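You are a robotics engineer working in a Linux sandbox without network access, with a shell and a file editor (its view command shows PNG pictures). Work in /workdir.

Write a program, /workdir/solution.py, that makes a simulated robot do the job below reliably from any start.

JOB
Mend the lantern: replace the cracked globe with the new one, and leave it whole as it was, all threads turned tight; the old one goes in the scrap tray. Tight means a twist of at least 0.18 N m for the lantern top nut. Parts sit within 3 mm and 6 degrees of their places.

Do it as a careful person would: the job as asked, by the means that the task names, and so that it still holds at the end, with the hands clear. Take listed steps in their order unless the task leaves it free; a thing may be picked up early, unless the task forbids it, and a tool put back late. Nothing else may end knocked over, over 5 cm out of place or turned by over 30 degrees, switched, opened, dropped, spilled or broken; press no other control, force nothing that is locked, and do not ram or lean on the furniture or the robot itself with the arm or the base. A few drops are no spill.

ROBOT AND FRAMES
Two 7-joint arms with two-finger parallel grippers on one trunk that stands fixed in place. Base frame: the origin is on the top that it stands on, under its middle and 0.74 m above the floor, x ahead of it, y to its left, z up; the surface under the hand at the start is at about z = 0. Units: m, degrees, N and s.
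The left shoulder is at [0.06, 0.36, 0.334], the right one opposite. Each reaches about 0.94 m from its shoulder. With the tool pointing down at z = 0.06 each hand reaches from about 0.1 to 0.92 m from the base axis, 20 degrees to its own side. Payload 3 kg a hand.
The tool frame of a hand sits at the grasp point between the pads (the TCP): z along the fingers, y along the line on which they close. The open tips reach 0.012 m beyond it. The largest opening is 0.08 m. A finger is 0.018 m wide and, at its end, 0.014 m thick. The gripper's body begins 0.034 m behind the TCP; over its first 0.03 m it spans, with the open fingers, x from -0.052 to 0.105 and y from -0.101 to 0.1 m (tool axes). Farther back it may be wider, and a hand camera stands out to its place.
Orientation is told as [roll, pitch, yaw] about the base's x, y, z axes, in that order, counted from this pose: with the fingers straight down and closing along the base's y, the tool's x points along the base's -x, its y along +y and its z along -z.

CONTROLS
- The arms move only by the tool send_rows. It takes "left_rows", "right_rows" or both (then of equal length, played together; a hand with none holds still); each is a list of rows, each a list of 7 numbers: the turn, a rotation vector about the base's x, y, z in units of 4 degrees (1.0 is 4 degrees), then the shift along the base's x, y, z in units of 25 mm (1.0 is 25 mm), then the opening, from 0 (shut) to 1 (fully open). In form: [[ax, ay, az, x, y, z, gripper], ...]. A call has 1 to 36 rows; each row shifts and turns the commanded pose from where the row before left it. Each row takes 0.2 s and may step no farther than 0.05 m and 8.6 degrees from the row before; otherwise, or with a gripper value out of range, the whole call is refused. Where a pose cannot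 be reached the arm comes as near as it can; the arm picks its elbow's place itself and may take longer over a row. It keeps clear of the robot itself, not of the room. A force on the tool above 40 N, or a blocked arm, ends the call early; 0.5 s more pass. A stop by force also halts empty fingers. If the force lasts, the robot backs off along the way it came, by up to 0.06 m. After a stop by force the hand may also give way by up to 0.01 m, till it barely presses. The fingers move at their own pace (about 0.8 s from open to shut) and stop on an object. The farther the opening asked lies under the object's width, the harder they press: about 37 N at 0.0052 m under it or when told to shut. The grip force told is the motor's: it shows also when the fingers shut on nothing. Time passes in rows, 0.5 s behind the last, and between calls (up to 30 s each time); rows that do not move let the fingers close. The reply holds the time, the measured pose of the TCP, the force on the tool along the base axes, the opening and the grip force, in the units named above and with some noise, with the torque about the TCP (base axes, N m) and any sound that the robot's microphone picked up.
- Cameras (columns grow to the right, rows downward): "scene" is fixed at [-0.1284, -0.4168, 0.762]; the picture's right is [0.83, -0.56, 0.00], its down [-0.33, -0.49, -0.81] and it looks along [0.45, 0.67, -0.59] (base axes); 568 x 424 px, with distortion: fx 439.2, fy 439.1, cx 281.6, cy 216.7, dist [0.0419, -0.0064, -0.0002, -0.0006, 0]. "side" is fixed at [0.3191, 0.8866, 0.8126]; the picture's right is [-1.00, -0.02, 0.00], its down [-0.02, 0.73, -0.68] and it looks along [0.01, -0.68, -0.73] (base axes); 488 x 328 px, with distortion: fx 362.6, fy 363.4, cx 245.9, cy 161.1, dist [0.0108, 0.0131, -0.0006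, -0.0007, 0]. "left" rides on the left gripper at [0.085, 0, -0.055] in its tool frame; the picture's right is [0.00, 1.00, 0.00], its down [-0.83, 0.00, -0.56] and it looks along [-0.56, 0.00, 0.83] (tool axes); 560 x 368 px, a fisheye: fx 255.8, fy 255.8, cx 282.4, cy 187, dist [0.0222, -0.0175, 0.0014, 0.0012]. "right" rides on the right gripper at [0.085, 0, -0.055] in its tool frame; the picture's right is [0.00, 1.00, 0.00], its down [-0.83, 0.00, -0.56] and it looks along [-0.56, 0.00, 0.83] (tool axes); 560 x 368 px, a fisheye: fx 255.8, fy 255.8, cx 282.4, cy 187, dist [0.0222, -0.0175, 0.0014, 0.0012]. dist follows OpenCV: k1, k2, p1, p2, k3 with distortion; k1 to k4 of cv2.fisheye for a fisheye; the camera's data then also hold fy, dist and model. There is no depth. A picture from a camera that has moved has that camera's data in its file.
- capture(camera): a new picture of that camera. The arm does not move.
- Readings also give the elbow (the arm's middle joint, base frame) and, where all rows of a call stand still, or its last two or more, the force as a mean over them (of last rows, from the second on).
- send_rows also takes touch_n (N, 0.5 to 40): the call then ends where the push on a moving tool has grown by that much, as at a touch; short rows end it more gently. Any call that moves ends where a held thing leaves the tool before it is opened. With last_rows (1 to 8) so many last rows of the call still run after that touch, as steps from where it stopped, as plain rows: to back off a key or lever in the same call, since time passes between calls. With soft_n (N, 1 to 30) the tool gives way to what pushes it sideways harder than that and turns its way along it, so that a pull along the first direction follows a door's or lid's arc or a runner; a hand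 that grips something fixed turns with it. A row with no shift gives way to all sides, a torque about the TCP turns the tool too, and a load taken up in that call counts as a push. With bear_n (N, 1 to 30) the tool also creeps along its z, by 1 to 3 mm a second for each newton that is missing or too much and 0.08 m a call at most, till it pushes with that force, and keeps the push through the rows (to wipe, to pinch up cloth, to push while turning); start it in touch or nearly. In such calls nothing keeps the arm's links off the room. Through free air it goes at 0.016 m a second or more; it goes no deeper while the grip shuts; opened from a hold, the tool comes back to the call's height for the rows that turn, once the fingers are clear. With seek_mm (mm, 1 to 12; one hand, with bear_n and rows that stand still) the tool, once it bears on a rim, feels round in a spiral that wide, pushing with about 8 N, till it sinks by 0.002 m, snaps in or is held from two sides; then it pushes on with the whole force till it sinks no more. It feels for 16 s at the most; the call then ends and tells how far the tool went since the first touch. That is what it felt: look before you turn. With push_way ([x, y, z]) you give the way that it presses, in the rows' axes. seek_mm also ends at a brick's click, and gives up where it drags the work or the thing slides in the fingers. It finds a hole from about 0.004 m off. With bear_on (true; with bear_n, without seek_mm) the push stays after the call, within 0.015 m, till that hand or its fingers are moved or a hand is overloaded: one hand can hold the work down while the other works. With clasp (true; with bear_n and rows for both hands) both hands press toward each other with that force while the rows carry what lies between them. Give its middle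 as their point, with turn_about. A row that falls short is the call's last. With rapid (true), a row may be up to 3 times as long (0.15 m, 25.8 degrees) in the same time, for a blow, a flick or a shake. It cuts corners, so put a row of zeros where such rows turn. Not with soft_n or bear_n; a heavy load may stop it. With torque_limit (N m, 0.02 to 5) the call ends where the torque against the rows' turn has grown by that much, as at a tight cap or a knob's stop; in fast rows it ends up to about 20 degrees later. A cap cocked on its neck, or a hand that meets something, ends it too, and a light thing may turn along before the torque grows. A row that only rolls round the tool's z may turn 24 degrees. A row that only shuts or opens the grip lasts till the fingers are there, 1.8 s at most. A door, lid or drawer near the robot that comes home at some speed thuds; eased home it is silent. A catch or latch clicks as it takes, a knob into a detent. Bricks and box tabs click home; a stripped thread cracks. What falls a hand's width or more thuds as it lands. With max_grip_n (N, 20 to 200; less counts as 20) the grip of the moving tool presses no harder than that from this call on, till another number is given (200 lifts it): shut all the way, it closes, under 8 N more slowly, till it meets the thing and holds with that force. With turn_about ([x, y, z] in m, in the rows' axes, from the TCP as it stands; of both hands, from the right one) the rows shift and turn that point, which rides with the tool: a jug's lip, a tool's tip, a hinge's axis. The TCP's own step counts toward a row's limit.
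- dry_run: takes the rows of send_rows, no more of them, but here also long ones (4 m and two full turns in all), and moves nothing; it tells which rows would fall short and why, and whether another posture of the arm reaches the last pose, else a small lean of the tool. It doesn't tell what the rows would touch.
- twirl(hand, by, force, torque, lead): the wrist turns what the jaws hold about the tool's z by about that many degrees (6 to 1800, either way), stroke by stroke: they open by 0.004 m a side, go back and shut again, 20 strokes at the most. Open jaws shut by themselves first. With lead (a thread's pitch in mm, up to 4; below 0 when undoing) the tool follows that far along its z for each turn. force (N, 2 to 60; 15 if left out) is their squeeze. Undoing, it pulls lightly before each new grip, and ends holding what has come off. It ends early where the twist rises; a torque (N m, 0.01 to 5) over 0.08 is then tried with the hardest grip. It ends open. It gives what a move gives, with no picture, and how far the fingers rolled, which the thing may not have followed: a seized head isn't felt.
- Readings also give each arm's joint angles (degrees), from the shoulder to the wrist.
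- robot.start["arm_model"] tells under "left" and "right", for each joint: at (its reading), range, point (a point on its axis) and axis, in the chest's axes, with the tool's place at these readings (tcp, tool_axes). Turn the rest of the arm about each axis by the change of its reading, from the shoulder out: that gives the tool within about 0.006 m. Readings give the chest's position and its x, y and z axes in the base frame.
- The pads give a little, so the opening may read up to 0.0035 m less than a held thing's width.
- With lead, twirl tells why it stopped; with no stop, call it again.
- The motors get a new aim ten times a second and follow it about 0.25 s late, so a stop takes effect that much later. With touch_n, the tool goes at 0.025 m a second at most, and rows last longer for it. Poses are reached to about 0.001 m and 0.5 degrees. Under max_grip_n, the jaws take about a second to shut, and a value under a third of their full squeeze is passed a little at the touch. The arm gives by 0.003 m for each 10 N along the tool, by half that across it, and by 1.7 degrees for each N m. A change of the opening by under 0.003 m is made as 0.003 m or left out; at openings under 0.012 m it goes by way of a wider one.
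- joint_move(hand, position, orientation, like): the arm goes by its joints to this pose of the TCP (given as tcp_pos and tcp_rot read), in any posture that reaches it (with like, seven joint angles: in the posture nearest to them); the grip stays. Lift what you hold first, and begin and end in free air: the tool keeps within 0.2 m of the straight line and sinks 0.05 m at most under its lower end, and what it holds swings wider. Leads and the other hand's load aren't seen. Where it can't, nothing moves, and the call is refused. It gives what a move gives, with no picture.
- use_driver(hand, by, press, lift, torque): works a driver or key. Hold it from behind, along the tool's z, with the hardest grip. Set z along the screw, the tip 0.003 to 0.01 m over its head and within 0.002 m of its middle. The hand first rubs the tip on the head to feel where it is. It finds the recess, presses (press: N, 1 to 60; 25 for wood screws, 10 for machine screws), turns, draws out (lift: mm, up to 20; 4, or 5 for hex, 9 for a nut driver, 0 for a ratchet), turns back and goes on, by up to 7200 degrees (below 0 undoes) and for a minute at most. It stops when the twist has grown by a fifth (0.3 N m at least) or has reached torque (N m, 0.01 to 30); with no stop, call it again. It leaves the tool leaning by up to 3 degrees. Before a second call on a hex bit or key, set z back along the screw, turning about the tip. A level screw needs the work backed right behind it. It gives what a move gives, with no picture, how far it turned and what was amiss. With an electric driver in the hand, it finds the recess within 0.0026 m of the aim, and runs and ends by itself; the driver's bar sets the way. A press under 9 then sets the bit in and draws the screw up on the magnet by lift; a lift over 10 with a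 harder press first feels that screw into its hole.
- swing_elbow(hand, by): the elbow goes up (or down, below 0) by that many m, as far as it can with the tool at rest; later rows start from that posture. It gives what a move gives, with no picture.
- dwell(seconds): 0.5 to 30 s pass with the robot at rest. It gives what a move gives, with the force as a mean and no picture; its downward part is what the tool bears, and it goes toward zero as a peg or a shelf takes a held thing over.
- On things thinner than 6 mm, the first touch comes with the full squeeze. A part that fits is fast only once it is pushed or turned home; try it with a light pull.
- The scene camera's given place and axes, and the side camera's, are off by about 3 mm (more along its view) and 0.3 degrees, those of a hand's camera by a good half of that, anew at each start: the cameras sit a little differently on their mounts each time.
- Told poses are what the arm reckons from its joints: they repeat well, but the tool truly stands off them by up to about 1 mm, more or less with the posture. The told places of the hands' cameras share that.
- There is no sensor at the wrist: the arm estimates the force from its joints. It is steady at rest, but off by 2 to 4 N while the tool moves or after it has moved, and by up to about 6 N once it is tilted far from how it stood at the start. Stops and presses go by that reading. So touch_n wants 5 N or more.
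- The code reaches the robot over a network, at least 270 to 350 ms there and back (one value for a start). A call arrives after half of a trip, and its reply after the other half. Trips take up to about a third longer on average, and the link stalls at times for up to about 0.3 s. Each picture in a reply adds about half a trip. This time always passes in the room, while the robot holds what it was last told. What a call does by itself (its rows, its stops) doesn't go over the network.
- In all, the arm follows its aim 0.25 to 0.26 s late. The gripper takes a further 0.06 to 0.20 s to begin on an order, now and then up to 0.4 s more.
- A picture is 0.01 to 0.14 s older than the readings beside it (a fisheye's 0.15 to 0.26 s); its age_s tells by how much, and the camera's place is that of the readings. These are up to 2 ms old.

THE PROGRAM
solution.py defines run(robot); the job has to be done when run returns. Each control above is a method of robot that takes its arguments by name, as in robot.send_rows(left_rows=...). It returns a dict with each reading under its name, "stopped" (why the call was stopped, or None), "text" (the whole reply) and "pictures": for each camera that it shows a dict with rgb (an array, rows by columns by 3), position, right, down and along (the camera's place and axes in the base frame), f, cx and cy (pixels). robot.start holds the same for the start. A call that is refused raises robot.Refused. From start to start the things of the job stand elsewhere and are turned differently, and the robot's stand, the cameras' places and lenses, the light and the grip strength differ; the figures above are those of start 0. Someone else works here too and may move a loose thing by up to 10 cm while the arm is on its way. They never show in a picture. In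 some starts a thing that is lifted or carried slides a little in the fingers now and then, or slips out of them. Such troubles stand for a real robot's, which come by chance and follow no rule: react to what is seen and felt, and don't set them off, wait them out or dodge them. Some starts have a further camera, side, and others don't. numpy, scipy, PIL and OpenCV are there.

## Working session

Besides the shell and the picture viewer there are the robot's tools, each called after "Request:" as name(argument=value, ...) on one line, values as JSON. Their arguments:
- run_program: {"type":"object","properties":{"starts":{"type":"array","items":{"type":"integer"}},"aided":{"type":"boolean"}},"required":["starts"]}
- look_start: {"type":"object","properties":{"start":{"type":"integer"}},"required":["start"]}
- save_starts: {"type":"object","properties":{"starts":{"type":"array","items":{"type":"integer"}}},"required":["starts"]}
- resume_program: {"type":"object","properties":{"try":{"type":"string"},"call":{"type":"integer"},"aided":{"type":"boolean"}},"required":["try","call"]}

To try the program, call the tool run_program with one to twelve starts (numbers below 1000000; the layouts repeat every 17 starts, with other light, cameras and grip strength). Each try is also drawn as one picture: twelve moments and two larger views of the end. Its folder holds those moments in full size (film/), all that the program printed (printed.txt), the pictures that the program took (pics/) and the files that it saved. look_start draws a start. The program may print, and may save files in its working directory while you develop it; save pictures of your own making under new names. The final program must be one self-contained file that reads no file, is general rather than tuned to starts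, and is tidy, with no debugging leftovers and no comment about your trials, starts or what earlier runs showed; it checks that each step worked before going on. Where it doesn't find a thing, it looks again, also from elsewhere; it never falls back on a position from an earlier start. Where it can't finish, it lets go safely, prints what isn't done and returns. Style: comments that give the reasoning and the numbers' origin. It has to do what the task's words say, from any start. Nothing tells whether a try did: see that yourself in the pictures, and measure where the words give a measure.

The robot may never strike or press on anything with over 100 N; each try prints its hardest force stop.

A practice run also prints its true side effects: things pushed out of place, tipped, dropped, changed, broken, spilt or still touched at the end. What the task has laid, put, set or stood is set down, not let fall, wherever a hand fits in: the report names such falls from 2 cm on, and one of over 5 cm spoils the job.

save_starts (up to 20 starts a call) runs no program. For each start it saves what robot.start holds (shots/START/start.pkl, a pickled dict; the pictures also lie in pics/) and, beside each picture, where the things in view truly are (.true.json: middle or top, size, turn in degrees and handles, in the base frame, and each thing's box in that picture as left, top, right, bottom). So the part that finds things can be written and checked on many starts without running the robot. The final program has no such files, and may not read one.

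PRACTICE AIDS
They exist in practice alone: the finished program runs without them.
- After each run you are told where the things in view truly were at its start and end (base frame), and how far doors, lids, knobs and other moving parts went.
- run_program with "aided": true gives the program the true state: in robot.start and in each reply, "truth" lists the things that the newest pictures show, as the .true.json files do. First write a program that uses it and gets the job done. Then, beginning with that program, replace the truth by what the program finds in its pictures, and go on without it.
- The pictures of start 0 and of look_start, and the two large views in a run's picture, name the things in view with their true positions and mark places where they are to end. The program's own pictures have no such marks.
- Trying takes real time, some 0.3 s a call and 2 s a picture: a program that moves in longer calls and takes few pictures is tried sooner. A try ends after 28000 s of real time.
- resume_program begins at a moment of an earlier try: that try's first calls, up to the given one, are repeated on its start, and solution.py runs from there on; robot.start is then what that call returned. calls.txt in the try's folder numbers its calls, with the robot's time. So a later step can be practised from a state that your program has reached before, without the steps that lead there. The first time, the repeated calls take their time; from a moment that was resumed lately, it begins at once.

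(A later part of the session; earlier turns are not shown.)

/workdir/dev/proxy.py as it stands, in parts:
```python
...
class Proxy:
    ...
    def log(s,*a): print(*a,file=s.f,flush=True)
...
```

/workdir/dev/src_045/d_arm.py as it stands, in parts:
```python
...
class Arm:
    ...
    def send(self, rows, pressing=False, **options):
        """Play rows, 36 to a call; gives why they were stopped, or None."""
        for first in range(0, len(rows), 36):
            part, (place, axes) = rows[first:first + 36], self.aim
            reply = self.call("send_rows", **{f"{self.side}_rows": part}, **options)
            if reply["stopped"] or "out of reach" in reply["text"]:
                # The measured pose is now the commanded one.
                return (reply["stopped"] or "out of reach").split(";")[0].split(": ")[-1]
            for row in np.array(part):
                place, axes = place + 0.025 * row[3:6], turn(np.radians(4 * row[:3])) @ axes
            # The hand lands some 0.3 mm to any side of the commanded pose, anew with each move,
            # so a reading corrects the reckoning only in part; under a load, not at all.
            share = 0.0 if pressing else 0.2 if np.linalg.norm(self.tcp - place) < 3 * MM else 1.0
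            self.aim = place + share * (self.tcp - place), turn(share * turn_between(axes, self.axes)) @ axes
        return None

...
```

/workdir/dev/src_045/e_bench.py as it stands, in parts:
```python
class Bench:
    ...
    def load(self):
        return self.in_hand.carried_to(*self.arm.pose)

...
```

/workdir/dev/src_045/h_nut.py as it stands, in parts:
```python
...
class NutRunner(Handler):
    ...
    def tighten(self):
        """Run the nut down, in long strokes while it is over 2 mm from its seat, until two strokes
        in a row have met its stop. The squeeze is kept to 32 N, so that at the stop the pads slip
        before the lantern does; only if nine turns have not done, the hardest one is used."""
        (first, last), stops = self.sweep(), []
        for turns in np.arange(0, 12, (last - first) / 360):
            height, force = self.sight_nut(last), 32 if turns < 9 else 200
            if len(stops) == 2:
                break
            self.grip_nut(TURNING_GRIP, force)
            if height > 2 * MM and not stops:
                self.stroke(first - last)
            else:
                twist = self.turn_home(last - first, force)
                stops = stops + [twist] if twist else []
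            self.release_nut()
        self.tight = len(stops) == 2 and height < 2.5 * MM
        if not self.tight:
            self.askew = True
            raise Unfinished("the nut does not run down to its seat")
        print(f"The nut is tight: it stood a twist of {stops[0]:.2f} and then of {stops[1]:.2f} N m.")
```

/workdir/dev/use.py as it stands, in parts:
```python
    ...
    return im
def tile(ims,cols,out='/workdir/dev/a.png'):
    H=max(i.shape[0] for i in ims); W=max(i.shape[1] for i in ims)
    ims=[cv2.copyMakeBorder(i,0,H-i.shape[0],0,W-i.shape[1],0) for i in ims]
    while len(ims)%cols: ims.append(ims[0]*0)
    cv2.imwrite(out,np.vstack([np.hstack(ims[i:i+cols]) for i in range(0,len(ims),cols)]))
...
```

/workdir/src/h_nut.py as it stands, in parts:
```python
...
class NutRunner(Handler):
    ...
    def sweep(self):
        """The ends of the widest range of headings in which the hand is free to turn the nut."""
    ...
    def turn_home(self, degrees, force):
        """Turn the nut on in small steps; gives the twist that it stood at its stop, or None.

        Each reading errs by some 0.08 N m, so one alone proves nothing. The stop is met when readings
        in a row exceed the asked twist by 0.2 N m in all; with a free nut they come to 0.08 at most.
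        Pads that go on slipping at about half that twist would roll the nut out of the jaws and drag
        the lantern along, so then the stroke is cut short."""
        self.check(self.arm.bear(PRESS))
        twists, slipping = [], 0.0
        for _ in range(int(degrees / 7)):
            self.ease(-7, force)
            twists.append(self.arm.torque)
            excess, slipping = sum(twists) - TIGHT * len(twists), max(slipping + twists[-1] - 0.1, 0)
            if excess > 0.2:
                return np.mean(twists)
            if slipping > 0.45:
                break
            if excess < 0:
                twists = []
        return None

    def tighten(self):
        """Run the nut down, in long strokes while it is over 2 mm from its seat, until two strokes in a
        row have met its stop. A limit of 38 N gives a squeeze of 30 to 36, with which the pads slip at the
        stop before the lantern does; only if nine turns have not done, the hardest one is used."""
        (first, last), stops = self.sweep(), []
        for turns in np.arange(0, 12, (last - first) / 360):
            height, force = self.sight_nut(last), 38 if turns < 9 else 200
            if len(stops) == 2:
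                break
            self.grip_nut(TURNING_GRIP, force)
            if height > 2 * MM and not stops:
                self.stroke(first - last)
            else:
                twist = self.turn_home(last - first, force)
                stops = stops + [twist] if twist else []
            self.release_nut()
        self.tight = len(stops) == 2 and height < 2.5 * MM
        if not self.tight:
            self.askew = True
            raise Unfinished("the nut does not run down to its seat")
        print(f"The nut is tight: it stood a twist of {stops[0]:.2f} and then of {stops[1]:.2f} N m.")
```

```bash
cd /workdir; python3 - <<'EOF'
import pickle,numpy as np
S=pickle.load(open('/workdir/dev/strokes2.pkl','rb'))
for o in S:
    if o['run'] in('046_start1017','046_start1031','046_start222'): print(o['run'],o['n'],'g',o['g'],'went',o['went'],np.round(o['T'],2).tolist())
EOF
grep "^NUT" runs/046_start1017/log.txt | tail -14 | cut -c1-100; grep "^NUT" runs/046_start1031/log.txt | tail -15 | cut -c1-100;  awk '/^(7[0-9][0-9]) /' runs/046_start1017/log.txt | cut -c1-150 | sed 's/send_rows/sr/' | head -70
```

```text
046_start1017 659 g 35.7 went 248 [-0.06, 0.05, -0.02, -0.08, -0.2, -0.05]
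046_start1017 678 g 38.8 went 42 [0.31, 0.07, 0.1, 0.23, 0.23, 0.14]
046_start1017 695 g 34.5 went 56 [0.25, 0.18, 0.17, 0.19, 0.04, 0.12, 0.16, 0.14]
046_start1017 744 g 37.3 went 225 [0.01, -0.11, -0.03, -0.07, -0.16, -0.07, -0.07, -0.02, -0.05, -0.12, -0.06, 0.06, 0.15, 0.17, 0.26, 0.27]
046_start1017 774 g 35.3 went 3 [0.04, 0.19, 0.46]
046_start1017 796 g 36.4 went 0 [0.45]
046_start1031 614 g 33.5 went 267 [-0.1, -0.1, -0.0, -0.11, -0.04, -0.02, 0.06, 0.11, -0.0, -0.06, 0.03, 0.0, -0.02, -0.02, -0.06, -0.14, -0.1, -0.08, -0.2, -0.04, 0.02, -0.02, 0.06, -0.06, 0.0, -0.11]
046_start1031 653 g 33.7 went 254 [0.08, 0.02, 0.07, -0.07, -0.02, -0.06, 0.04, 0.08, -0.03, -0.15, -0.07, -0.11, 0.03, -0.08, 0.05, 0.08, -0.08, 0.0, 0.02, 0.1, -0.08, -0.08, 0.06, 0.03, 0.05, -0.08, 0.13, -0.1, 0.02, -0.08, -0.03, 0.0, -0.07, -0.05, 0.0, 0.21, -0.02, -0.01]
046_start1031 705 g 34.9 went 43 [0.19, -0.02, 0.07, 0.08, -0.12, 0.07, 0.32, 0.23, 0.28]
046_start1031 726 g 34.8 went 2 [0.24, 0.14, 0.08, 0.34, 0.2]
046_start1031 759 g 34.5 went 0 [0.19]
046_start1031 772 g 35.1 went 0 [0.26, 0.29, -0.0, 0.32]
046_start1031 788 g 43.9 went 1 [0.35, 0.21, 0.2]
046_start1031 803 g 43.7 went 0 [0.43]
046_start222 620 g 35.7 went 266 [0.0, -0.02, 0.01, -0.02, 0.0, 0.04, 0.05, 0.09, 0.04, 0.02, 0.02, -0.03, 0.02, -0.02, 0.09, 0.02, 0.03, 0.02, 0.02, -0.09, 0.03, -0.06, -0.06, -0.02, -0.03, -0.06, 0.05, 0.11, 0.06, 0.02, -0.02, -0.02, -0.13, -0.12, -0.08, -0.13, -0.08, -0.08]
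046_start222 671 g 35.2 went 261 [0.02, 0.04, 0.02, 0.06, 0.05, 0.03, -0.03, 0.03, 0.1, 0.05, 0.02, -0.04, -0.09, -0.03, -0.11, -0.07, -0.14, -0.21, -0.12, -0.13, -0.12, -0.04, -0.01, -0.04, -0.01, -0.18, -0.12, -0.04, -0.02, 0.05, -0.01, 0.0, -0.07, -0.04, -0.1, 0.0, -0.07, 0.01]
046_start222 723 g 35.8 went 36 [0.11, 0.18, 0.2, 0.16, 0.22, 0.16, 0.06, 0.14, 0.31]
046_start222 744 g 35.5 went 3 [0.18, 0.14, 0.02, 0.22, 0.41]
046_start222 761 g 35.8 went 1 [0.22, 0.38]
NUT 5.27 true 5.5 yaw nut 68 hood -111 base -111 [0.236, 0.132]
NUT 6.60 true 5.5 yaw nut 84 hood -156 base -111 [0.236, 0.132]
NUT 5.12 true 5.5 yaw nut 172 hood -156 base -112 [0.236, 0.132]
NUT 4.71 true 4.5 yaw nut -93 hood -156 base -111 [0.236, 0.132]
NUT 3.80 true 3.5 yaw nut -2 hood -156 base -111 [0.236, 0.133]
NUT 2.76 true 2.5 yaw nut 88 hood -156 base -111 [0.235, 0.133]
NUT 2.49 true 2.5 yaw nut 180 hood -156 base -112 [0.235, 0.133]
NUT 1.39 true 1.5 yaw nut -91 hood -156 base -112 [0.235, 0.133]
NUT 0.66 true 0.5 yaw nut 21 hood -157 base -112 [0.235, 0.133]
NUT 0.55 true 0.5 yaw nut -21 hood -157 base -112 [0.235, 0.134]
NUT 0.42 true 0.5 yaw nut -77 hood -157 base -112 [0.235, 0.134]
NUT 0.14 true -0.5 yaw nut 57 hood -157 base -113 [0.235, 0.134]
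NUT 0.22 true -0.5 yaw nut 53 hood -158 base -114 [0.235, 0.133]
NUT 0.19 true -0.5 yaw nut 54 hood -158 base -113 [0.235, 0.133]
NUT 6.35 true 5.5 yaw nut 162 hood -58 base -43 [0.382, 0.184]
NUT 5.43 true 5.5 yaw nut -103 hood -77 base -44 [0.382, 0.185]
NUT 4.59 true 4.5 yaw nut -13 hood -77 base -44 [0.383, 0.185]
NUT 3.71 true 3.5 yaw nut 77 hood -77 base -44 [0.383, 0.185]
NUT 3.05 true 2.5 yaw nut 169 hood -77 base -45 [0.383, 0.186]
NUT 2.39 true 2.5 yaw nut -102 hood -78 base -45 [0.383, 0.186]
NUT 1.44 true 1.5 yaw nut -11 hood -78 base -45 [0.383, 0.186]
NUT 0.41 true 0.5 yaw nut 82 hood -78 base -45 [0.384, 0.187]
NUT -0.33 true 0.5 yaw nut -173 hood -79 base -46 [0.385, 0.188]
NUT -0.42 true -0.5 yaw nut 143 hood -80 base -47 [0.385, 0.187]
NUT -0.56 true -0.5 yaw nut 141 hood -81 base -47 [0.385, 0.187]
NUT -0.36 true -0.5 yaw nut 140 hood -81 base -48 [0.386, 0.186]
NUT -0.42 true -0.5 yaw nut 139 hood -82 base -49 [0.386, 0.186]
NUT -0.37 true -0.5 yaw nut 137 hood -83 base -50 [0.386, 0.187]
NUT -0.39 true -0.5 yaw nut 136 hood -84 base -51 [0.387, 0.188]
700 t1136.1 sr r 1  [0.235, 0.1338, 0.2073] [-0.1, 0.2, -137.4] F [-0.7, -6.4, 16.4] Mz 0.03 w 0.0251 34.7 q [70, 6, 1, 132, 0, 42, -152] 
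701 t1137.2 sr r 1  [0.235, 0.1338, 0.2073] [-0.1, 0.2, -144.5] F [-0.8, -5.6, 16.2] Mz -0.12 w 0.0251 34.6 q [70, 6, 1, 132, 0, 42, -145] 
702 t1138.3 sr r 1  [0.2351, 0.1337, 0.2071] [-0.1, 0.2, -151.2] F [-1.5, -7.0, 15.7] Mz -0.04 w 0.0251 34.5 q [70, 6, 0, 132, 0, 42, -138] 
703 t1139.3 sr r 1  [0.235, 0.1338, 0.207] [-0.2, 0.4, -158.5] F [-1.1, -6.3, 17.3] Mz 0.0 w 0.0251 35.0 q [70, 6, 0, 132, 0, 42, -131] 
704 t1140.3 sr r 1  [0.235, 0.1338, 0.207] [-0.2, 0.4, -165.5] F [0.5, -6.5, 17.3] Mz -0.02 w 0.0251 35.1 q [70, 6, 0, 132, 0, 42, -124] 
705 t1141.8 sr r 3  [0.2349, 0.1337, 0.2071] [-0.2, 0.4, -165.5] F [2.8, 0.0, 0.7] Mz -0.01 w 0.0251 35.3 q [70, 6, 0, 132, 0, 42, -124] 
706 t1143.2 sr r 1  [0.2341, 0.1335, 0.2071] [-0.1, -0.1, -165.5] F [0.5, -0.9, 0.1] Mz -0.03 w 0.0418 0.0 q [70, 6, 0, 132, 0, 43, -124] 
707 t1145.0 sr r 5  [0.234, 0.1337, 0.2468] [-0.1, -0.1, -165.5] F [0.4, -1.2, -1.3] Mz -0.23 w 0.0418 0.0 q [70, 2, 1, 130, 0, 48, -124] 
708 dry every row is in reach
709 t1146.5 sr r 1  [0.2339, 0.1334, 0.2476] [-0.1, -0.1, -165.5] F [-0.3, -0.7, -1.5] Mz -0.2 w 0.0418 0.1 q [70, 2, 1, 130, 0, 48, -124] 
710 dry every row is in reach
711 t1149.2 sr r 7  [0.2339, 0.1338, 0.2477] [-0.1, 0.0, -109.4] F [0.3, -0.3, -0.4] Mz -0.06 w 0.0418 0.0 q [67, 2, 3, 130, 0, 49, -180] 
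712 capture right {'base': (235, 134, 99, -112, 0), 'new': (235, 133, 112, -119, 0), 'ring': (235, 134, 152, -126, 0), 'hood': (235, 134, 175, -157, 0
713 t1150.8 sr r 1  [0.2338, 0.1338, 0.2476] [-0.1, 0.0, -109.7] F [0.3, -0.3, -0.3] Mz -0.06 w 0.0418 0.1 q [67, 2, 3, 130, 0, 49, -180] 
714 t1153.4 sr r 9 {'touch_n': 8} [0.2338, 0.1339, 0.207] [-0.1, 0.0, -109.7] F [0.9, -0.2, 1.0] Mz -0.1 w 0.0418 0.1 q [67, 6, 4, 131, 0, 43, 
715 t1155.1 sr r 1 {'max_grip_n': 38} [0.2348, 0.1337, 0.2068] [-0.2, 0.0, -109.7] F [3.9, -0.4, 0.8] Mz -0.08 w 0.0243 36.2 q [67, 6, 4, 131, 
716 t1156.5 sr r 3  [0.235, 0.1341, 0.2063] [0.0, 0.2, -109.7] F [1.6, -7.1, 17.4] Mz -0.11 w 0.0243 35.3 q [73, 6, -3, 132, 0, 42, -180] 
717 t1157.8 sr r 1  [0.2349, 0.1341, 0.2058] [-0.1, 0.3, -116.7] F [-0.3, -7.0, 17.7] Mz -0.13 w 0.0243 36.1 q [73, 6, -3, 132, 1, 42, -173] 
718 t1158.8 sr r 1  [0.2349, 0.1343, 0.2055] [-0.1, 0.2, -123.3] F [-0.1, -7.6, 17.3] Mz -0.28 w 0.0243 35.5 q [73, 6, -3, 132, 0, 42, -166] 
719 t1159.9 sr r 1  [0.2353, 0.1343, 0.205] [0.0, 0.2, -130.5] F [0.1, -8.6, 16.5] Mz -0.18 w 0.0243 35.6 q [74, 6, -3, 131, 0, 42, -159] 
720 t1160.9 sr r 1  [0.2353, 0.1344, 0.2046] [0.0, 0.1, -137.6] F [1.6, -9.4, 16.4] Mz -0.19 w 0.0243 36.1 q [74, 6, -3, 131, 0, 42, -152] 
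721 t1162.1 sr r 1  [0.2355, 0.1342, 0.204] [0.1, 0.2, -144.6] F [1.6, -8.3, 18.5] Mz 0.0 w 0.0243 36.5 q [74, 6, -4, 131, 0, 42, -145] 
722 t1163.6 sr r 3  [0.2352, 0.1341, 0.2041] [0.1, 0.1, -144.7] F [3.5, -1.1, 1.7] Mz 0.0 w 0.0243 35.8 q [74, 6, -3, 131, 0, 42, -145] 
723 t1164.8 sr r 1  [0.2339, 0.1338, 0.2041] [0.1, 0.1, -144.7] F [0.5, -1.7, 0.8] Mz -0.07 w 0.0323 0.0 q [74, 6, -3, 132, 0, 42, -145] 
724 t1165.8 sr r 1  [0.234, 0.1338, 0.204] [0.1, 0.1, -144.7] F [0.5, -1.6, 0.9] Mz -0.08 w 0.0323 0.0 q [74, 6, -3, 132, 0, 42, -145] 
725 t1166.9 sr r 1 {'touch_n': 8} [0.234, 0.1338, 0.2066] [0.1, 0.1, -144.7] F [0.4, -0.8, -0.3] Mz -0.19 w 0.0323 0.0 q [74, 6, -3, 132, 0, 43
726 t1168.2 sr r 1 {'max_grip_n': 38} [0.2341, 0.1336, 0.2065] [0.1, 0.1, -144.7] F [0.9, -1.0, -0.1] Mz -0.17 w 0.0243 37.6 q [74, 6, -3, 132,
727 t1169.6 sr r 3  [0.2342, 0.1338, 0.2063] [0.0, 0.3, -144.6] F [-1.6, -7.7, 17.1] Mz -0.17 w 0.0243 37.4 q [74, 6, -3, 132, 0, 42, -145] 
728 t1170.6 sr r 1  [0.2341, 0.1339, 0.2058] [-0.2, 0.3, -151.5] F [-1.7, -8.4, 16.8] Mz -0.15 w 0.0243 37.6 q [74, 6, -3, 132, 0, 42, -138] 
729 t1171.7 sr r 1  [0.2341, 0.1339, 0.2055] [-0.2, 0.2, -158.3] F [-0.6, -8.7, 16.6] Mz -0.13 w 0.0243 38.1 q [74, 6, -4, 132, 0, 42, -131] 
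730 t1172.7 sr r 1  [0.2342, 0.1343, 0.2053] [0.1, 0.1, -165.7] F [-3.4, -10.0, 16.5] Mz -0.15 w 0.0243 37.5 q [74, 6, -4, 131, 0, 43, -124] 
731 t1173.8 sr r 1  [0.2344, 0.1346, 0.2053] [-0.1, -0.1, -172.5] F [-1.4, -8.5, 16.5] Mz -0.17 w 0.0243 37.3 q [74, 6, -4, 131, 1, 42, -118] 
732 t1175.0 sr r 1  [0.2342, 0.1346, 0.205] [0.0, 0.4, -179.7] F [0.5, -7.6, 15.7] Mz -0.02 w 0.0243 37.5 q [75, 6, -4, 131, 0, 42, -110] 
733 t1176.0 sr r 1  [0.2343, 0.1347, 0.2049] [-0.4, 0.2, 173.3] F [-0.2, -3.1, 16.0] Mz -0.14 w 0.0243 37.8 q [75, 6, -4, 132, 0, 42, -103] 
734 t1177.0 sr r 1  [0.2344, 0.1347, 0.2047] [-0.4, 0.2, 166.7] F [-0.6, -4.0, 15.9] Mz -0.18 w 0.0243 38.1 q [75, 6, -4, 132, 0, 42, -96] 
735 t1178.0 sr r 1  [0.2345, 0.1349, 0.2046] [-0.2, -0.2, 159.3] F [0.3, -2.6, 16.9] Mz -0.08 w 0.0243 37.6 q [75, 6, -5, 131, 1, 42, -90] 
736 t1179.0 sr r 1  [0.2345, 0.135, 0.2044] [-0.5, 0.0, 152.2] F [-1.0, -4.3, 14.5] Mz -0.15 w 0.0243 37.8 q [76, 6, -5, 132, 1, 42, -82] 
737 t1180.1 sr r 1  [0.2346, 0.1351, 0.2043] [-0.5, -0.1, 145.6] F [-1.4, -4.3, 16.2] Mz 0.0 w 0.0243 37.6 q [76, 6, -5, 132, 1, 42, -76] 
738 t1181.2 sr r 1  [0.2345, 0.1352, 0.2042] [-0.4, -0.2, 138.5] F [-0.8, -3.8, 15.2] Mz -0.2 w 0.0243 38.3 q [76, 6, -5, 132, 1, 42, -69] 
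739 t1182.2 sr r 1  [0.2346, 0.1353, 0.204] [-0.3, -0.3, 131.4] F [-0.1, -4.0, 15.9] Mz -0.05 w 0.0243 38.0 q [76, 6, -6, 132, 1, 42, -62] 
740 t1183.7 sr r 3  [0.2343, 0.1349, 0.2041] [-0.4, -0.3, 131.4] F [1.3, 1.5, -0.2] Mz -0.09 w 0.0243 37.3 q [76, 6, -5, 132, 1, 42, -62] 
741 t1184.9 sr r 1  [0.2336, 0.1337, 0.204] [0.1, 0.0, 131.4] F [0.5, -1.1, -0.7] Mz -0.07 w 0.0323 0.0 q [76, 6, -5, 132, 1, 42, -62] 
742 t1185.9 sr r 1  [0.2337, 0.1337, 0.2039] [0.1, 0.0, 131.4] F [0.4, -1.2, -0.6] Mz -0.07 w 0.0323 0.0 q [76, 6, -5, 132, 1, 42, -62] 
743 t1187.0 sr r 1 {'touch_n': 8} [0.2342, 0.1341, 0.2068] [0.1, 0.0, 131.3] F [0.0, -1.2, -1.9] Mz -0.27 w 0.0323 0.1 q [76, 6, -5, 131, 1, 43
744 t1188.5 sr r 1 {'max_grip_n': 38} [0.2344, 0.1346, 0.2069] [0.0, -0.1, 131.3] F [2.2, 0.3, -1.3] Mz -0.22 w 0.0239 37.3 q [76, 6, -5, 131, 
745 t1190.0 sr r 3  [0.2346, 0.1349, 0.207] [0.0, -0.1, 131.3] F [-0.8, -3.6, 15.0] Mz -0.23 w 0.0239 37.7 q [76, 6, -5, 131, 1, 43, -62] 
746 t1191.0 sr r 1  [0.2346, 0.1349, 0.2069] [-0.1, -0.3, 124.6] F [-0.4, -3.4, 15.0] Mz -0.14 w 0.0239 37.1 q [76, 6, -6, 131, 1, 42, -55] 
747 t1192.1 sr r 1  [0.2347, 0.1349, 0.2069] [-0.2, -0.3, 117.6] F [-1.0, -2.9, 16.8] Mz -0.26 w 0.0239 36.9 q [76, 6, -6, 131, 1, 42, -48] 
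748 t1193.1 sr r 1  [0.2347, 0.1349, 0.2069] [-0.2, -0.3, 110.6] F [-1.4, -3.5, 15.4] Mz -0.18 w 0.0239 37.1 q [76, 6, -6, 131, 1, 42, -41] 
749 t1194.1 sr r 1  [0.2348, 0.135, 0.2069] [-0.2, -0.4, 103.5] F [-1.2, -4.6, 15.3] Mz -0.22 w 0.0239 37.3 q [77, 6, -6, 131, 1, 42, -34] 
750 t1195.2 sr r 1  [0.2349, 0.135, 0.2068] [-0.1, -0.4, 96.5] F [-2.1, -4.0, 17.5] Mz -0.31 w 0.0239 37.3 q [82, 6, -12, 131, 2, 42, -27] 
751 t1196.5 sr r 1  [0.2349, 0.135, 0.2068] [-0.1, -0.3, 89.4] F [-0.5, -1.9, 13.2] Mz -0.22 w 0.0239 37.2 q [82, 6, -12, 131, 2, 42, -20] 
752 t1197.5 sr r 1  [0.235, 0.135, 0.2068] [-0.1, -0.5, 82.5] F [0.9, -0.5, 14.2] Mz -0.22 w 0.0239 37.5 q [83, 6, -12, 132, 2, 42, -13] 
753 t1198.6 sr r 1  [0.235, 0.135, 0.2068] [0.0, -0.3, 75.4] F [1.1, -2.8, 15.6] Mz -0.17 w 0.0239 37.4 q [83, 6, -12, 131, 2, 42, -6] 
754 t1199.6 sr r 1  [0.2351, 0.135, 0.2068] [0.0, -0.4, 68.3] F [3.9, -5.7, 16.0] Mz -0.2 w 0.0239 36.8 q [83, 6, -13, 131, 2, 42, 1] 
755 t1200.6 sr r 1  [0.2351, 0.135, 0.2068] [0.0, -0.4, 61.5] F [2.2, -6.4, 17.9] Mz -0.27 w 0.0239 37.0 q [83, 6, -13, 131, 2, 42, 8] 
756 t1201.7 sr r 1  [0.2357, 0.1352, 0.2066] [0.1, -0.3, 54.5] F [1.6, -5.7, 16.7] Mz -0.21 w 0.0239 36.9 q [83, 6, -13, 131, 2, 42, 14] 
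757 t1202.7 sr r 1  [0.2357, 0.1352, 0.2066] [0.1, -0.4, 47.5] F [2.3, -5.0, 15.8] Mz -0.09 w 0.0239 37.2 q [84, 6, -13, 131, 2, 42, 22] 
758 t1203.8 sr r 1  [0.2358, 0.1351, 0.2066] [0.2, -0.3, 40.6] F [1.3, -4.6, 15.8] Mz 0.0 w 0.0239 37.5 q [84, 6, -13, 131, 2, 42, 28] 
759 t1204.8 sr r 1  [0.2359, 0.1351, 0.2066] [0.2, -0.3, 33.7] F [2.6, -3.6, 15.2] Mz 0.02 w 0.0239 37.5 q [84, 6, -14, 131, 2, 42, 35] 
760 t1206.0 sr r 1  [0.2359, 0.1351, 0.2066] [0.3, -0.2, 26.7] F [2.0, -3.7, 15.6] Mz 0.11 w 0.0239 37.3 q [84, 6, -14, 131, 2, 42, 42] 
761 t1207.1 sr r 1  [0.236, 0.135, 0.2066] [0.3, -0.1, 20.1] F [2.3, -4.5, 16.4] Mz 0.12 w 0.0239 37.4 q [84, 6, -14, 131, 2, 42, 49] 
762 t1208.5 sr r 3  [0.2354, 0.1339, 0.2068] [0.2, -0.1, 19.5] F [2.7, 0.3, 0.1] Mz -0.22 w 0.0239 38.0 q [84, 6, -14, 131, 2, 42, 49] 
763 t1209.9 sr r 1  [0.2344, 0.1337, 0.2067] [0.2, -0.1, 19.5] F [0.2, -1.6, 0.4] Mz -0.2 w 0.0418 0.0 q [84, 6, -14, 132, 2, 42, 49] 
764 t1211.8 sr r 5  [0.2343, 0.1343, 0.2471] [0.3, -0.1, 19.5] F [-0.5, -0.4, -2.7] Mz -0.45 w 0.0418 0.0 q [84, 2, -14, 130, 1, 48, 50] 
765 dry every row is in reach
766 t1213.2 sr r 1  [0.2342, 0.134, 0.2478] [0.2, -0.1, 19.5] F [-0.1, -0.7, -3.0] Mz -0.44 w 0.0418 0.0 q [84, 2, -14, 130, 1, 48, 50] 
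767 dry every row is in reach
768 t1217.9 sr r 18  [0.2339, 0.1338, 0.248] [-0.1, 0.0, 163.1] F [1.1, -1.2, 0.3] Mz -0.31 w 0.0418 0.0 q [76, 2, -6, 130, 0, 48, -93] 
769 dry every row is in reach
```

```bash
cd /workdir; cat > dev/t64.py <<'EOF'
# does the reading just before a stroke tell its offset at the stroke's start better than the long median?
import glob,re,ast,numpy as np
out=[]
for f in sorted(glob.glob('/workdir/runs/0[34]*/log.txt')):
    run=f.split('/')[-2]
    if run[:3]<'034': continue
    step=None; idle=[]; cur=None; last=None
    for l in open(f):
        if l.startswith('STEP'): step=l.split()[1]
        if re.match(r"\d+ (capture)",l) and idle: idle.append(idle[-1]) if 0 else None
        m=re.match(r"(\d+) t\S+ (\w+) (\w) (\d+) (.*?)\[(.*?)\] \[(.*?)\] F \[(.*?)\] Mz (\S+) w (\S+) (\S+) q",l)
        if m:
            mz,w,g=float(m[9]),float(m[10]),float(m[11]); yaw=float(m[7].split(',')[2])
            if g<5: idle.append(mz)
            if step=='tighten':
                if 'max_grip_n' in m[5] and cur is None: cur=dict(run=run,n=int(m[1]),T=[],before=last,yaw=yaw,loc=idle[-3:]+[mz],glob=np.median(idle[-50:]))
                elif cur is not None and g>5 and 4<abs((yaw-cur['yaw']+180)%360-180)<10: cur['T'].append(mz)
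                elif cur is not None and g>5 and not cur['T'] and 'press' not in cur: cur['press']=mz
                if cur is not None: cur['yaw']=yaw
        m=re.match(r"NUT (\S+) true (\S+) yaw nut (\S+) hood \S+ base (\S+) \[(.*?)\]",l)
        if m:
            last=(int(m[3])-int(m[4]),int(m[4]))
            if cur and cur['T'] and cur['before']: cur['went']=(cur['before'][0]-last[0]+30)%360-30; out.append(cur)
            cur=None
free=[o for o in out if o['went']>40 and len(o['T'])>=6]
a=np.array([[np.mean(o['T'][:5])-o['glob'],np.mean(o['T'][:5])-np.mean(o['loc']),np.mean(o['T'][:5])-np.mean(o['loc']+[o['press']]),np.mean(o['T'][:5])-max(o['glob'],np.mean(o['loc']))] for o in free])
print(len(free),'mean',a.mean(0).round(3),'sd',a.std(0).round(3),'max',a.max(0).round(2))
def ex(T):
    s=m=0
    for t in T: s=max(0,s+t-0.18); m=max(m,s)
    return m
whole=[o for o in out if 7*len(o['T'])-o['went']<3 and o['went']>40 and (len(o['T'])>30 or o['run']=='046_start1017')]
print('free excess',len(whole),np.sort([ex(np.array(o['T'])-o['glob']) for o in whole])[-8:].round(2))
stop=[o for o in out if o['went']<8]
b=np.array([[np.mean(o['T'])-o['glob'],np.mean(o['T'])-np.mean(o['loc'])] for o in stop]); print('at stop',len(stop),b.mean(0).round(2),b.std(0).round(2))
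d=np.array([np.mean(o['loc'])-o['glob'] for o in out]); print('local-global',np.percentile(d,[0,5,50,95,100]).round(2))
EOF
python3 dev/t64.py
```

```text
112 mean [ 0.027  0.001 -0.001 -0.012] sd [0.054 0.071 0.07  0.06 ] max [0.19 0.17 0.18 0.12]
free excess 56 [0.05 0.05 0.07 0.07 0.08 0.13 0.13 0.18]
at stop 54 [0.23 0.19] [0.1  0.11]
local-global [-0.14 -0.06  0.03  0.13  0.23]
```

```bash
cd /workdir; cp dev/src_045/h_nut.py src/h_nut.py; python3 - <<'EOF'
p='src/h_nut.py'; s=open(p).read()
old=s[s.index('        """Run the nut down, in long strokes'):s.index('        (first, last), stops = self.sweep(), []')]
new='''        """Run the nut down, in long strokes while it is over 2 mm from its seat, until two strokes in a
        row have met its stop. A limit of 38 N gives a squeeze of some 35, with which the pads slip at the
        stop just before the lantern does; a much weaker one would slip on and on, and roll the nut out of
        the jaws. Only if nine turns have not done, the hardest one is used."""
'''
s=s.replace(old,new).replace("32 if turns < 9 else 200","38 if turns < 9 else 200")
s=s.replace("with a free nut they come to 0.08 at most.","with a free nut they seldom come to half of that.")
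open(p,'w').write(s)
EOF
python3 dev/lint.py; diff -r dev/src_045 src; dev/build.sh; cp solution.py dev/final_047.py; rm -rf dev/src_047; cp -r src dev/src_047; wc -l solution.py
```

```text
diff -r dev/src_045/h_nut.py src/h_nut.py
108c108
<         in a row exceed the asked twist by 0.2 N m in all; with a free nut they come to 0.08 at most."""
---
>         in a row exceed the asked twist by 0.2 N m in all; with a free nut they seldom come to half of that."""
122,124c122,125
<         """Run the nut down, in long strokes while it is over 2 mm from its seat, until two strokes
<         in a row have met its stop. The squeeze is kept to 32 N, so that at the stop the pads slip
<         before the lantern does; only if nine turns have not done, the hardest one is used."""
---
>         """Run the nut down, in long strokes while it is over 2 mm from its seat, until two strokes in a
>         row have met its stop. A limit of 38 N gives a squeeze of some 35, with which the pads slip at the
>         stop just before the lantern does; a much weaker one would slip on and on, and roll the nut out of
>         the jaws. Only if nine turns have not done, the hardest one is used."""
127c128
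<             height, force = self.sight_nut(last), 32 if turns < 9 else 200
---
>             height, force = self.sight_nut(last), 38 if turns < 9 else 200
1833 solution.py
```

Request:
run_program(starts=[1035,1036,1037,1038,1039,1040,1041,1042,1043,1044,1045,1046])

```text
start 1035: the program ran to its end; ended at 1231 s after 740 calls; force stops 0; side effects: none; picture: runs/047_start1035/film.png
truly, at the start (base frame, m): gas lantern base middle [0.268, 0.079, 0.099], turned -134.0 degrees; new globe middle [0.382, 0.15, 0.035], turned -93.0 degrees; vent ring middle [0.268, 0.079, 0.152], turned -134.0 degrees; lantern hood middle [0.268, 0.079, 0.174], turned -134.0 degrees; lantern top nut middle [0.268, 0.079, 0.193], turned -134.0 degrees; cracked globe middle [0.268, 0.079, 0.112], turned -134.0 degrees; scrap tray top [0.316, -0.192, 0.004], turned -92.0 degrees; leaflet middle [0.651, 0.211, 0.133], turned -98.0 degrees
truly, at the end (base frame, m): gas lantern base middle [0.271, 0.094, 0.099], turned -133.0 degrees; new globe middle [0.27, 0.095, 0.112], turned -125.0 degrees; vent ring middle [0.27, 0.095, 0.151], turned -89.0 degrees; lantern hood middle [0.27, 0.095, 0.174], turned -133.0 degrees; lantern top nut middle [0.271, 0.094, 0.193], turned 75.0 degrees; cracked globe middle [0.318, -0.19, 0.039], turned -140.0 degrees; scrap tray top [0.316, -0.192, 0.004], turned -92.0 degrees; scrap tray middle [0.316, -0.192, 0.015], turned -92.0 degrees; leaflet middle [0.651, 0.211, 0.133], turned -98.0 degrees
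The nut is tight: it stood a twist of 0.31 and then of 0.32 N m.
Done: the lantern is whole with the new globe, and the old globe is in the tray.

start 1036: the program ran to its end; ended at 1170 s after 725 calls; force stops 1, the hardest at 40 N; side effects: none; picture: runs/047_start1036/film.png
truly, at the start (base frame, m): gas lantern base middle [0.319, 0.116, 0.099], turned -140.0 degrees; new globe middle [0.41, 0.209, 0.035], turned -98.0 degrees; vent ring middle [0.319, 0.116, 0.152], turned -140.0 degrees; lantern hood middle [0.319, 0.116, 0.174], turned -140.0 degrees; lantern top nut middle [0.319, 0.116, 0.193], turned -140.0 degrees; cracked globe middle [0.319, 0.116, 0.112], turned -140.0 degrees; scrap tray top [0.32, -0.21, 0.004], turned -90.0 degrees; leaflet middle [0.666, 0.193, 0.133], turned -92.0 degrees
truly, at the end (base frame, m): gas lantern base middle [0.327, 0.13, 0.099], turned -137.0 degrees; new globe middle [0.327, 0.129, 0.112], turned -118.0 degrees; vent ring middle [0.327, 0.129, 0.151], turned 28.0 degrees; lantern hood middle [0.327, 0.129, 0.174], turned -77.0 degrees; lantern top nut middle [0.327, 0.13, 0.193], turned -90.0 degrees; cracked globe middle [0.322, -0.214, 0.039], turned -159.0 degrees; scrap tray top [0.32, -0.21, 0.004], turned -90.0 degrees; leaflet middle [0.666, 0.193, 0.133], turned -92.0 degrees; scrap tray middle [0.32, -0.21, 0.015], turned -90.0 degrees
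The nut is tight: it stood a twist of 0.32 and then of 0.29 N m.
Done: the lantern is whole with the new globe, and the old globe is in the tray.

start 1037: the program ran to its end; ended at 1196 s after 796 calls; force stops 0; side effects: none; picture: runs/047_start1037/film.png
truly, at the start (base frame, m): gas lantern base middle [0.329, 0.187, 0.099], turned -11.0 degrees; new globe middle [0.209, 0.178, 0.035], turned -62.0 degrees; lantern hood middle [0.329, 0.187, 0.174], turned -11.0 degrees; lantern top nut middle [0.329, 0.187, 0.193], turned -11.0 degrees; cracked globe middle [0.329, 0.187, 0.112], turned -11.0 degrees; scrap tray top [0.27, -0.06, 0.004], turned -90.0 degrees; leaflet middle [0.567, 0.426, 0.133], turned -78.0 degrees
truly, at the end (base frame, m): gas lantern base middle [0.33, 0.206, 0.099], turned -15.0 degrees; new globe middle [0.33, 0.207, 0.112], turned -79.0 degrees; lantern hood middle [0.33, 0.206, 0.174], turned -14.0 degrees; lantern top nut middle [0.33, 0.206, 0.193], turned -48.0 degrees; cracked globe middle [0.273, -0.062, 0.039], turned -77.0 degrees; scrap tray top [0.27, -0.06, 0.004], turned -90.0 degrees; leaflet middle [0.567, 0.426, 0.133], turned -78.0 degrees; scrap tray middle [0.27, -0.06, 0.015], turned -90.0 degrees
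Trying again: the old globe slipped out of the fingers.
Trying again: the new globe is not where it was.
The nut is tight: it stood a twist of 0.41 and then of 0.45 N m.
Done: the lantern is whole with the new globe, and the old globe is in the tray.

start 1038: the program ran to its end; ended at 1227 s after 781 calls; force stops 1, the hardest at 40 N; side effects: none; picture: runs/047_start1038/film.png
truly, at the start (base frame, m): gas lantern base middle [0.278, 0.079, 0.099], turned -42.0 degrees; new globe middle [0.123, 0.197, 0.035], turned -84.0 degrees; lantern hood middle [0.278, 0.079, 0.174], turned -42.0 degrees; lantern top nut middle [0.278, 0.079, 0.193], turned -42.0 degrees; cracked globe middle [0.278, 0.079, 0.112], turned -42.0 degrees; scrap tray top [0.27, -0.16, 0.004], turned -90.0 degrees; leaflet middle [0.607, 0.33, 0.133], turned -87.0 degrees; scrap tray middle [0.27, -0.16, 0.015], turned -90.0 degrees
truly, at the end (base frame, m): gas lantern base middle [0.279, 0.084, 0.099], turned -39.0 degrees; new globe middle [0.278, 0.085, 0.112], turned -105.0 degrees; lantern hood middle [0.279, 0.085, 0.174], turned -33.0 degrees; lantern top nut middle [0.279, 0.084, 0.193], turned 59.0 degrees; cracked globe middle [0.271, -0.161, 0.039], turned -74.0 degrees; scrap tray top [0.27, -0.16, 0.004], turned -90.0 degrees; scrap tray middle [0.27, -0.16, 0.015], turned -90.0 degrees
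Trying again: the hand was stopped: the force on the tool passed its limit at 40 N (the readings are from after the stop).
The nut is tight: it stood a twist of 0.29 and then of 0.43 N m.
Done: the lantern is whole with the new globe, and the old globe is in the tray.

start 1039: the program ran to its end; ended at 1177 s after 743 calls; force stops 0; side effects: none; picture: runs/047_start1039/film.png
truly, at the start (base frame, m): gas lantern base middle [0.207, 0.118, 0.099], turned -153.0 degrees; new globe middle [0.336, 0.104, 0.035], turned -125.0 degrees; vent ring middle [0.207, 0.118, 0.152], turned -153.0 degrees; lantern hood middle [0.207, 0.118, 0.174], turned -153.0 degrees; lantern top nut middle [0.207, 0.118, 0.193], turned -153.0 degrees; cracked globe middle [0.207, 0.118, 0.112], turned -153.0 degrees; scrap tray top [0.336, -0.091, 0.004], turned -63.0 degrees; leaflet middle [0.596, 0.244, 0.133], turned -94.0 degrees
truly, at the end (base frame, m): gas lantern base middle [0.215, 0.123, 0.099], turned -156.0 degrees; new globe middle [0.216, 0.122, 0.112], turned -116.0 degrees; lantern hood middle [0.215, 0.122, 0.174], turned -156.0 degrees; lantern top nut middle [0.215, 0.123, 0.193], turned -119.0 degrees; cracked globe middle [0.336, -0.092, 0.039], turned -179.0 degrees; scrap tray top [0.336, -0.091, 0.004], turned -63.0 degrees; scrap tray middle [0.336, -0.091, 0.015], turned -63.0 degrees; leaflet middle [0.596, 0.244, 0.133], turned -94.0 degrees
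The nut is tight: it stood a twist of 0.36 and then of 0.42 N m.
Done: the lantern is whole with the new globe, and the old globe is in the tray.

start 1040: the program ran to its end; ended at 1045 s after 695 calls; force stops 0; side effects: none; picture: runs/047_start1040/film.png
truly, at the start (base frame, m): gas lantern base middle [0.378, 0.156, 0.099], turned -60.0 degrees; new globe middle [0.213, 0.275, 0.035], turned -71.0 degrees; lantern hood middle [0.378, 0.156, 0.174], turned -60.0 degrees; lantern top nut middle [0.378, 0.156, 0.193], turned -60.0 degrees; cracked globe middle [0.378, 0.156, 0.112], turned -60.0 degrees; scrap tray top [0.27, -0.06, 0.004], turned -90.0 degrees; scrap tray middle [0.27, -0.06, 0.015], turned -90.0 degrees; potted parsley middle [0.63, -0.377, 0.121], turned -69.0 degrees; leaflet middle [0.595, 0.45, 0.133], turned -95.0 degrees
truly, at the end (base frame, m): gas lantern base middle [0.375, 0.159, 0.099], turned -62.0 degrees; new globe middle [0.374, 0.159, 0.112], turned -123.0 degrees; lantern hood middle [0.374, 0.159, 0.174], turned -33.0 degrees; lantern top nut middle [0.375, 0.159, 0.193], turned -89.0 degrees; cracked globe middle [0.269, -0.062, 0.039], turned -63.0 degrees; scrap tray top [0.27, -0.06, 0.004], turned -90.0 degrees; scrap tray middle [0.27, -0.06, 0.015], turned -90.0 degrees; leaflet middle [0.595, 0.45, 0.133], turned -95.0 degrees
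The nut is tight: it stood a twist of 0.27 and then of 0.56 N m.
Done: the lantern is whole with the new globe, and the old globe is in the tray.

start 1041: the program ran to its end; ended at 1381 s after 878 calls; force stops 0; side effects: none; picture: runs/047_start1041/film.png
truly, at the start (base frame, m): gas lantern base middle [0.275, 0.11, 0.099], turned -62.0 degrees; new globe middle [0.218, 0.18, 0.035], turned -88.0 degrees; lantern hood middle [0.275, 0.11, 0.174], turned -62.0 degrees; lantern top nut middle [0.275, 0.11, 0.193], turned -62.0 degrees; cracked globe middle [0.275, 0.11, 0.112], turned -62.0 degrees; scrap tray top [0.27, -0.16, 0.004], turned -90.0 degrees; leaflet middle [0.562, 0.245, 0.133], turned -77.0 degrees
truly, at the end (base frame, m): gas lantern base middle [0.274, 0.125, 0.099], turned -64.0 degrees; new globe middle [0.274, 0.126, 0.112], turned 71.0 degrees; lantern hood middle [0.274, 0.125, 0.174], turned -29.0 degrees; lantern top nut middle [0.274, 0.125, 0.193], turned -81.0 degrees; cracked globe middle [0.27, -0.161, 0.039], turned -12.0 degrees; scrap tray top [0.27, -0.16, 0.004], turned -90.0 degrees; leaflet middle [0.562, 0.245, 0.133], turned -77.0 degrees; scrap tray middle [0.27, -0.16, 0.015], turned -90.0 degrees
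The nut is tight: it stood a twist of 0.32 and then of 0.33 N m.
Done: the lantern is whole with the new globe, and the old globe is in the tray.

start 1042: the program ran to its end; ended at 1309 s after 866 calls; force stops 0; side effects: none; picture: runs/047_start1042/film.png
truly, at the start (base frame, m): gas lantern base middle [0.548, 0.17, 0.099], turned 25.0 degrees; new globe middle [0.406, 0.009, 0.035], turned 64.0 degrees; lantern hood middle [0.548, 0.17, 0.174], turned 25.0 degrees; lantern top nut middle [0.548, 0.17, 0.193], turned 25.0 degrees; cracked globe middle [0.548, 0.17, 0.112], turned 25.0 degrees; scrap tray top [0.38, 0.31, 0.004], turned 90.0 degrees; leaflet middle [0.179, -0.02, 0.133], turned 87.0 degrees
truly, at the end (base frame, m): gas lantern base middle [0.564, 0.169, 0.099], turned 34.0 degrees; new globe middle [0.564, 0.168, 0.112], turned 85.0 degrees; lantern hood middle [0.564, 0.168, 0.174], turned 36.0 degrees; lantern top nut middle [0.564, 0.169, 0.193], turned -43.0 degrees; cracked globe middle [0.379, 0.3, 0.039], turned 68.0 degrees; scrap tray top [0.38, 0.31, 0.004], turned 90.0 degrees; scrap tray middle [0.38, 0.31, 0.015], turned 90.0 degrees
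Trying again: the right hand finds no clear way to [0.38 0.3  0.06].
The nut is tight: it stood a twist of 0.52 and then of 0.44 N m.
Done: the lantern is whole with the new globe, and the old globe is in the tray.

start 1043: the program ran to its end; ended at 1072 s after 699 calls; force stops 0; side effects: none; picture: runs/047_start1043/film.png
truly, at the start (base frame, m): gas lantern base middle [0.197, 0.097, 0.099], turned -111.0 degrees; new globe middle [0.283, 0.17, 0.035], turned -72.0 degrees; lantern hood middle [0.197, 0.097, 0.174], turned -111.0 degrees; lantern top nut middle [0.197, 0.097, 0.193], turned -111.0 degrees; cracked globe middle [0.197, 0.097, 0.112], turned -111.0 degrees; scrap tray top [0.32, -0.11, 0.004], turned -90.0 degrees; leaflet middle [0.61, 0.366, 0.133], turned -100.0 degrees; scrap tray middle [0.32, -0.11, 0.015], turned -90.0 degrees
truly, at the end (base frame, m): gas lantern base middle [0.207, 0.1, 0.099], turned -113.0 degrees; new globe middle [0.208, 0.1, 0.112], turned -87.0 degrees; lantern hood middle [0.208, 0.1, 0.174], turned -85.0 degrees; lantern top nut middle [0.207, 0.1, 0.193], turned -161.0 degrees; cracked globe middle [0.321, -0.111, 0.039], turned -138.0 degrees; scrap tray top [0.32, -0.11, 0.004], turned -90.0 degrees; scrap tray middle [0.32, -0.11, 0.015], turned -90.0 degrees
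The nut is tight: it stood a twist of 0.25 and then of 0.28 N m.
Done: the lantern is whole with the new globe, and the old globe is in the tray.

start 1044: the program ran to its end; ended at 1108 s after 752 calls; force stops 0; side effects: none; picture: runs/047_start1044/film.png
truly, at the start (base frame, m): gas lantern base middle [0.3, 0.071, 0.099], turned -43.0 degrees; new globe middle [0.272, 0.202, 0.035], turned -60.0 degrees; lantern hood middle [0.3, 0.071, 0.174], turned -43.0 degrees; lantern top nut middle [0.3, 0.071, 0.193], turned -43.0 degrees; cracked globe middle [0.3, 0.071, 0.112], turned -43.0 degrees; scrap tray top [0.27, -0.16, 0.004], turned -90.0 degrees; leaflet middle [0.529, 0.246, 0.133], turned -89.0 degrees
truly, at the end (base frame, m): gas lantern base middle [0.303, 0.073, 0.099], turned -45.0 degrees; new globe middle [0.304, 0.073, 0.112], turned -11.0 degrees; lantern hood middle [0.303, 0.073, 0.174], turned 12.0 degrees; lantern top nut middle [0.303, 0.073, 0.193], turned -15.0 degrees; cracked globe middle [0.268, -0.162, 0.039], turned 164.0 degrees; scrap tray top [0.27, -0.16, 0.004], turned -90.0 degrees; leaflet middle [0.529, 0.246, 0.133], turned -89.0 degrees; scrap tray middle [0.27, -0.16, 0.015], turned -90.0 degrees
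The nut is tight: it stood a twist of 0.39 and then of 0.44 N m.
Done: the lantern is whole with the new globe, and the old globe is in the tray.

start 1045: the program ran to its end; ended at 1235 s after 854 calls; force stops 0; side effects: none; picture: runs/047_start1045/film.png
truly, at the start (base frame, m): gas lantern base middle [0.269, 0.07, 0.099], turned -158.0 degrees; new globe middle [0.436, 0.154, 0.035], turned -110.0 degrees; lantern hood middle [0.269, 0.07, 0.174], turned -158.0 degrees; lantern top nut middle [0.269, 0.07, 0.193], turned -158.0 degrees; cracked globe middle [0.269, 0.07, 0.112], turned -158.0 degrees; scrap tray top [0.32, -0.21, 0.004], turned -90.0 degrees; leaflet middle [0.63, 0.301, 0.133], turned -101.0 degrees; potted parsley middle [0.68, -0.527, 0.121], turned -69.0 degrees
truly, at the end (base frame, m): gas lantern base middle [0.283, 0.076, 0.099], turned -154.0 degrees; new globe middle [0.283, 0.077, 0.112], turned -154.0 degrees; vent ring middle [0.283, 0.077, 0.151], turned 143.0 degrees; lantern hood middle [0.283, 0.077, 0.174], turned -144.0 degrees; lantern top nut middle [0.283, 0.076, 0.193], turned 60.0 degrees; cracked globe middle [0.319, -0.211, 0.039], turned 180.0 degrees; scrap tray top [0.32, -0.21, 0.004], turned -90.0 degrees; scrap tray middle [0.32, -0.21, 0.015], turned -90.0 degrees
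Trying again: the ring slipped out of the fingers.
Trying again: the ring slipped out of the fingers.
The nut is tight: it stood a twist of 0.28 and then of 0.37 N m.
Done: the lantern is whole with the new globe, and the old globe is in the tray.

start 1046: the program ran to its end; ended at 1313 s after 832 calls; force stops 0; side effects: none; picture: runs/047_start1046/film.png
truly, at the start (base frame, m): gas lantern base middle [0.273, 0.08, 0.099], turned -138.0 degrees; new globe middle [0.383, 0.065, 0.035], turned -108.0 degrees; lantern hood middle [0.273, 0.08, 0.174], turned -138.0 degrees; lantern top nut middle [0.273, 0.08, 0.193], turned -138.0 degrees; cracked globe middle [0.273, 0.08, 0.112], turned -138.0 degrees; scrap tray top [0.255, -0.147, 0.004], turned 62.0 degrees; leaflet middle [0.62, 0.203, 0.133], turned -104.0 degrees
truly, at the end (base frame, m): gas lantern base middle [0.279, 0.101, 0.099], turned -141.0 degrees; new globe middle [0.279, 0.101, 0.112], turned -111.0 degrees; lantern hood middle [0.279, 0.102, 0.174], turned -140.0 degrees; lantern top nut middle [0.279, 0.101, 0.193], turned -162.0 degrees; cracked globe middle [0.257, -0.151, 0.039], turned -83.0 degrees; scrap tray top [0.255, -0.147, 0.004], turned 62.0 degrees; scrap tray middle [0.255, -0.147, 0.015], turned 62.0 degrees; leaflet middle [0.62, 0.203, 0.133], turned -104.0 degrees
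The nut is tight: it stood a twist of 0.30 and then of 0.42 N m.
Done: the lantern is whole with the new globe, and the old globe is in the tray.
```

```bash
cd /workdir; python3 - <<'EOF'
import cv2,numpy as np,glob
ims=[]
for r in sorted(glob.glob('runs/047_start*')):
    im=cv2.imread(r+'/film.png'); h,w=im.shape[:2]
    a=cv2.resize(im[600:,:],(640,200),interpolation=cv2.INTER_AREA); cv2.putText(a,r[-4:],(2,14),0,0.5,(255,255,255),1); ims.append(a)
cv2.imwrite('dev/a.png',np.vstack([np.hstack(ims[i:i+2]) for i in range(0,12,2)]))
EOF
head -5 runs/047_start1038/calls.txt; grep -n -i "stop\|40 N" runs/047_start1038/calls.txt | head -20;  grep -n -i "40 N" runs/047_start1036/calls.txt | head; ls runs/047_start1038
```

```text
1 0.3 s dry_run
2 0.7 s dry_run
3 2.7 s send_rows
4 3.0 s dry_run
5 4.1 s send_rows
calls.txt
film
film.png
pics
printed.txt
solution.py
```

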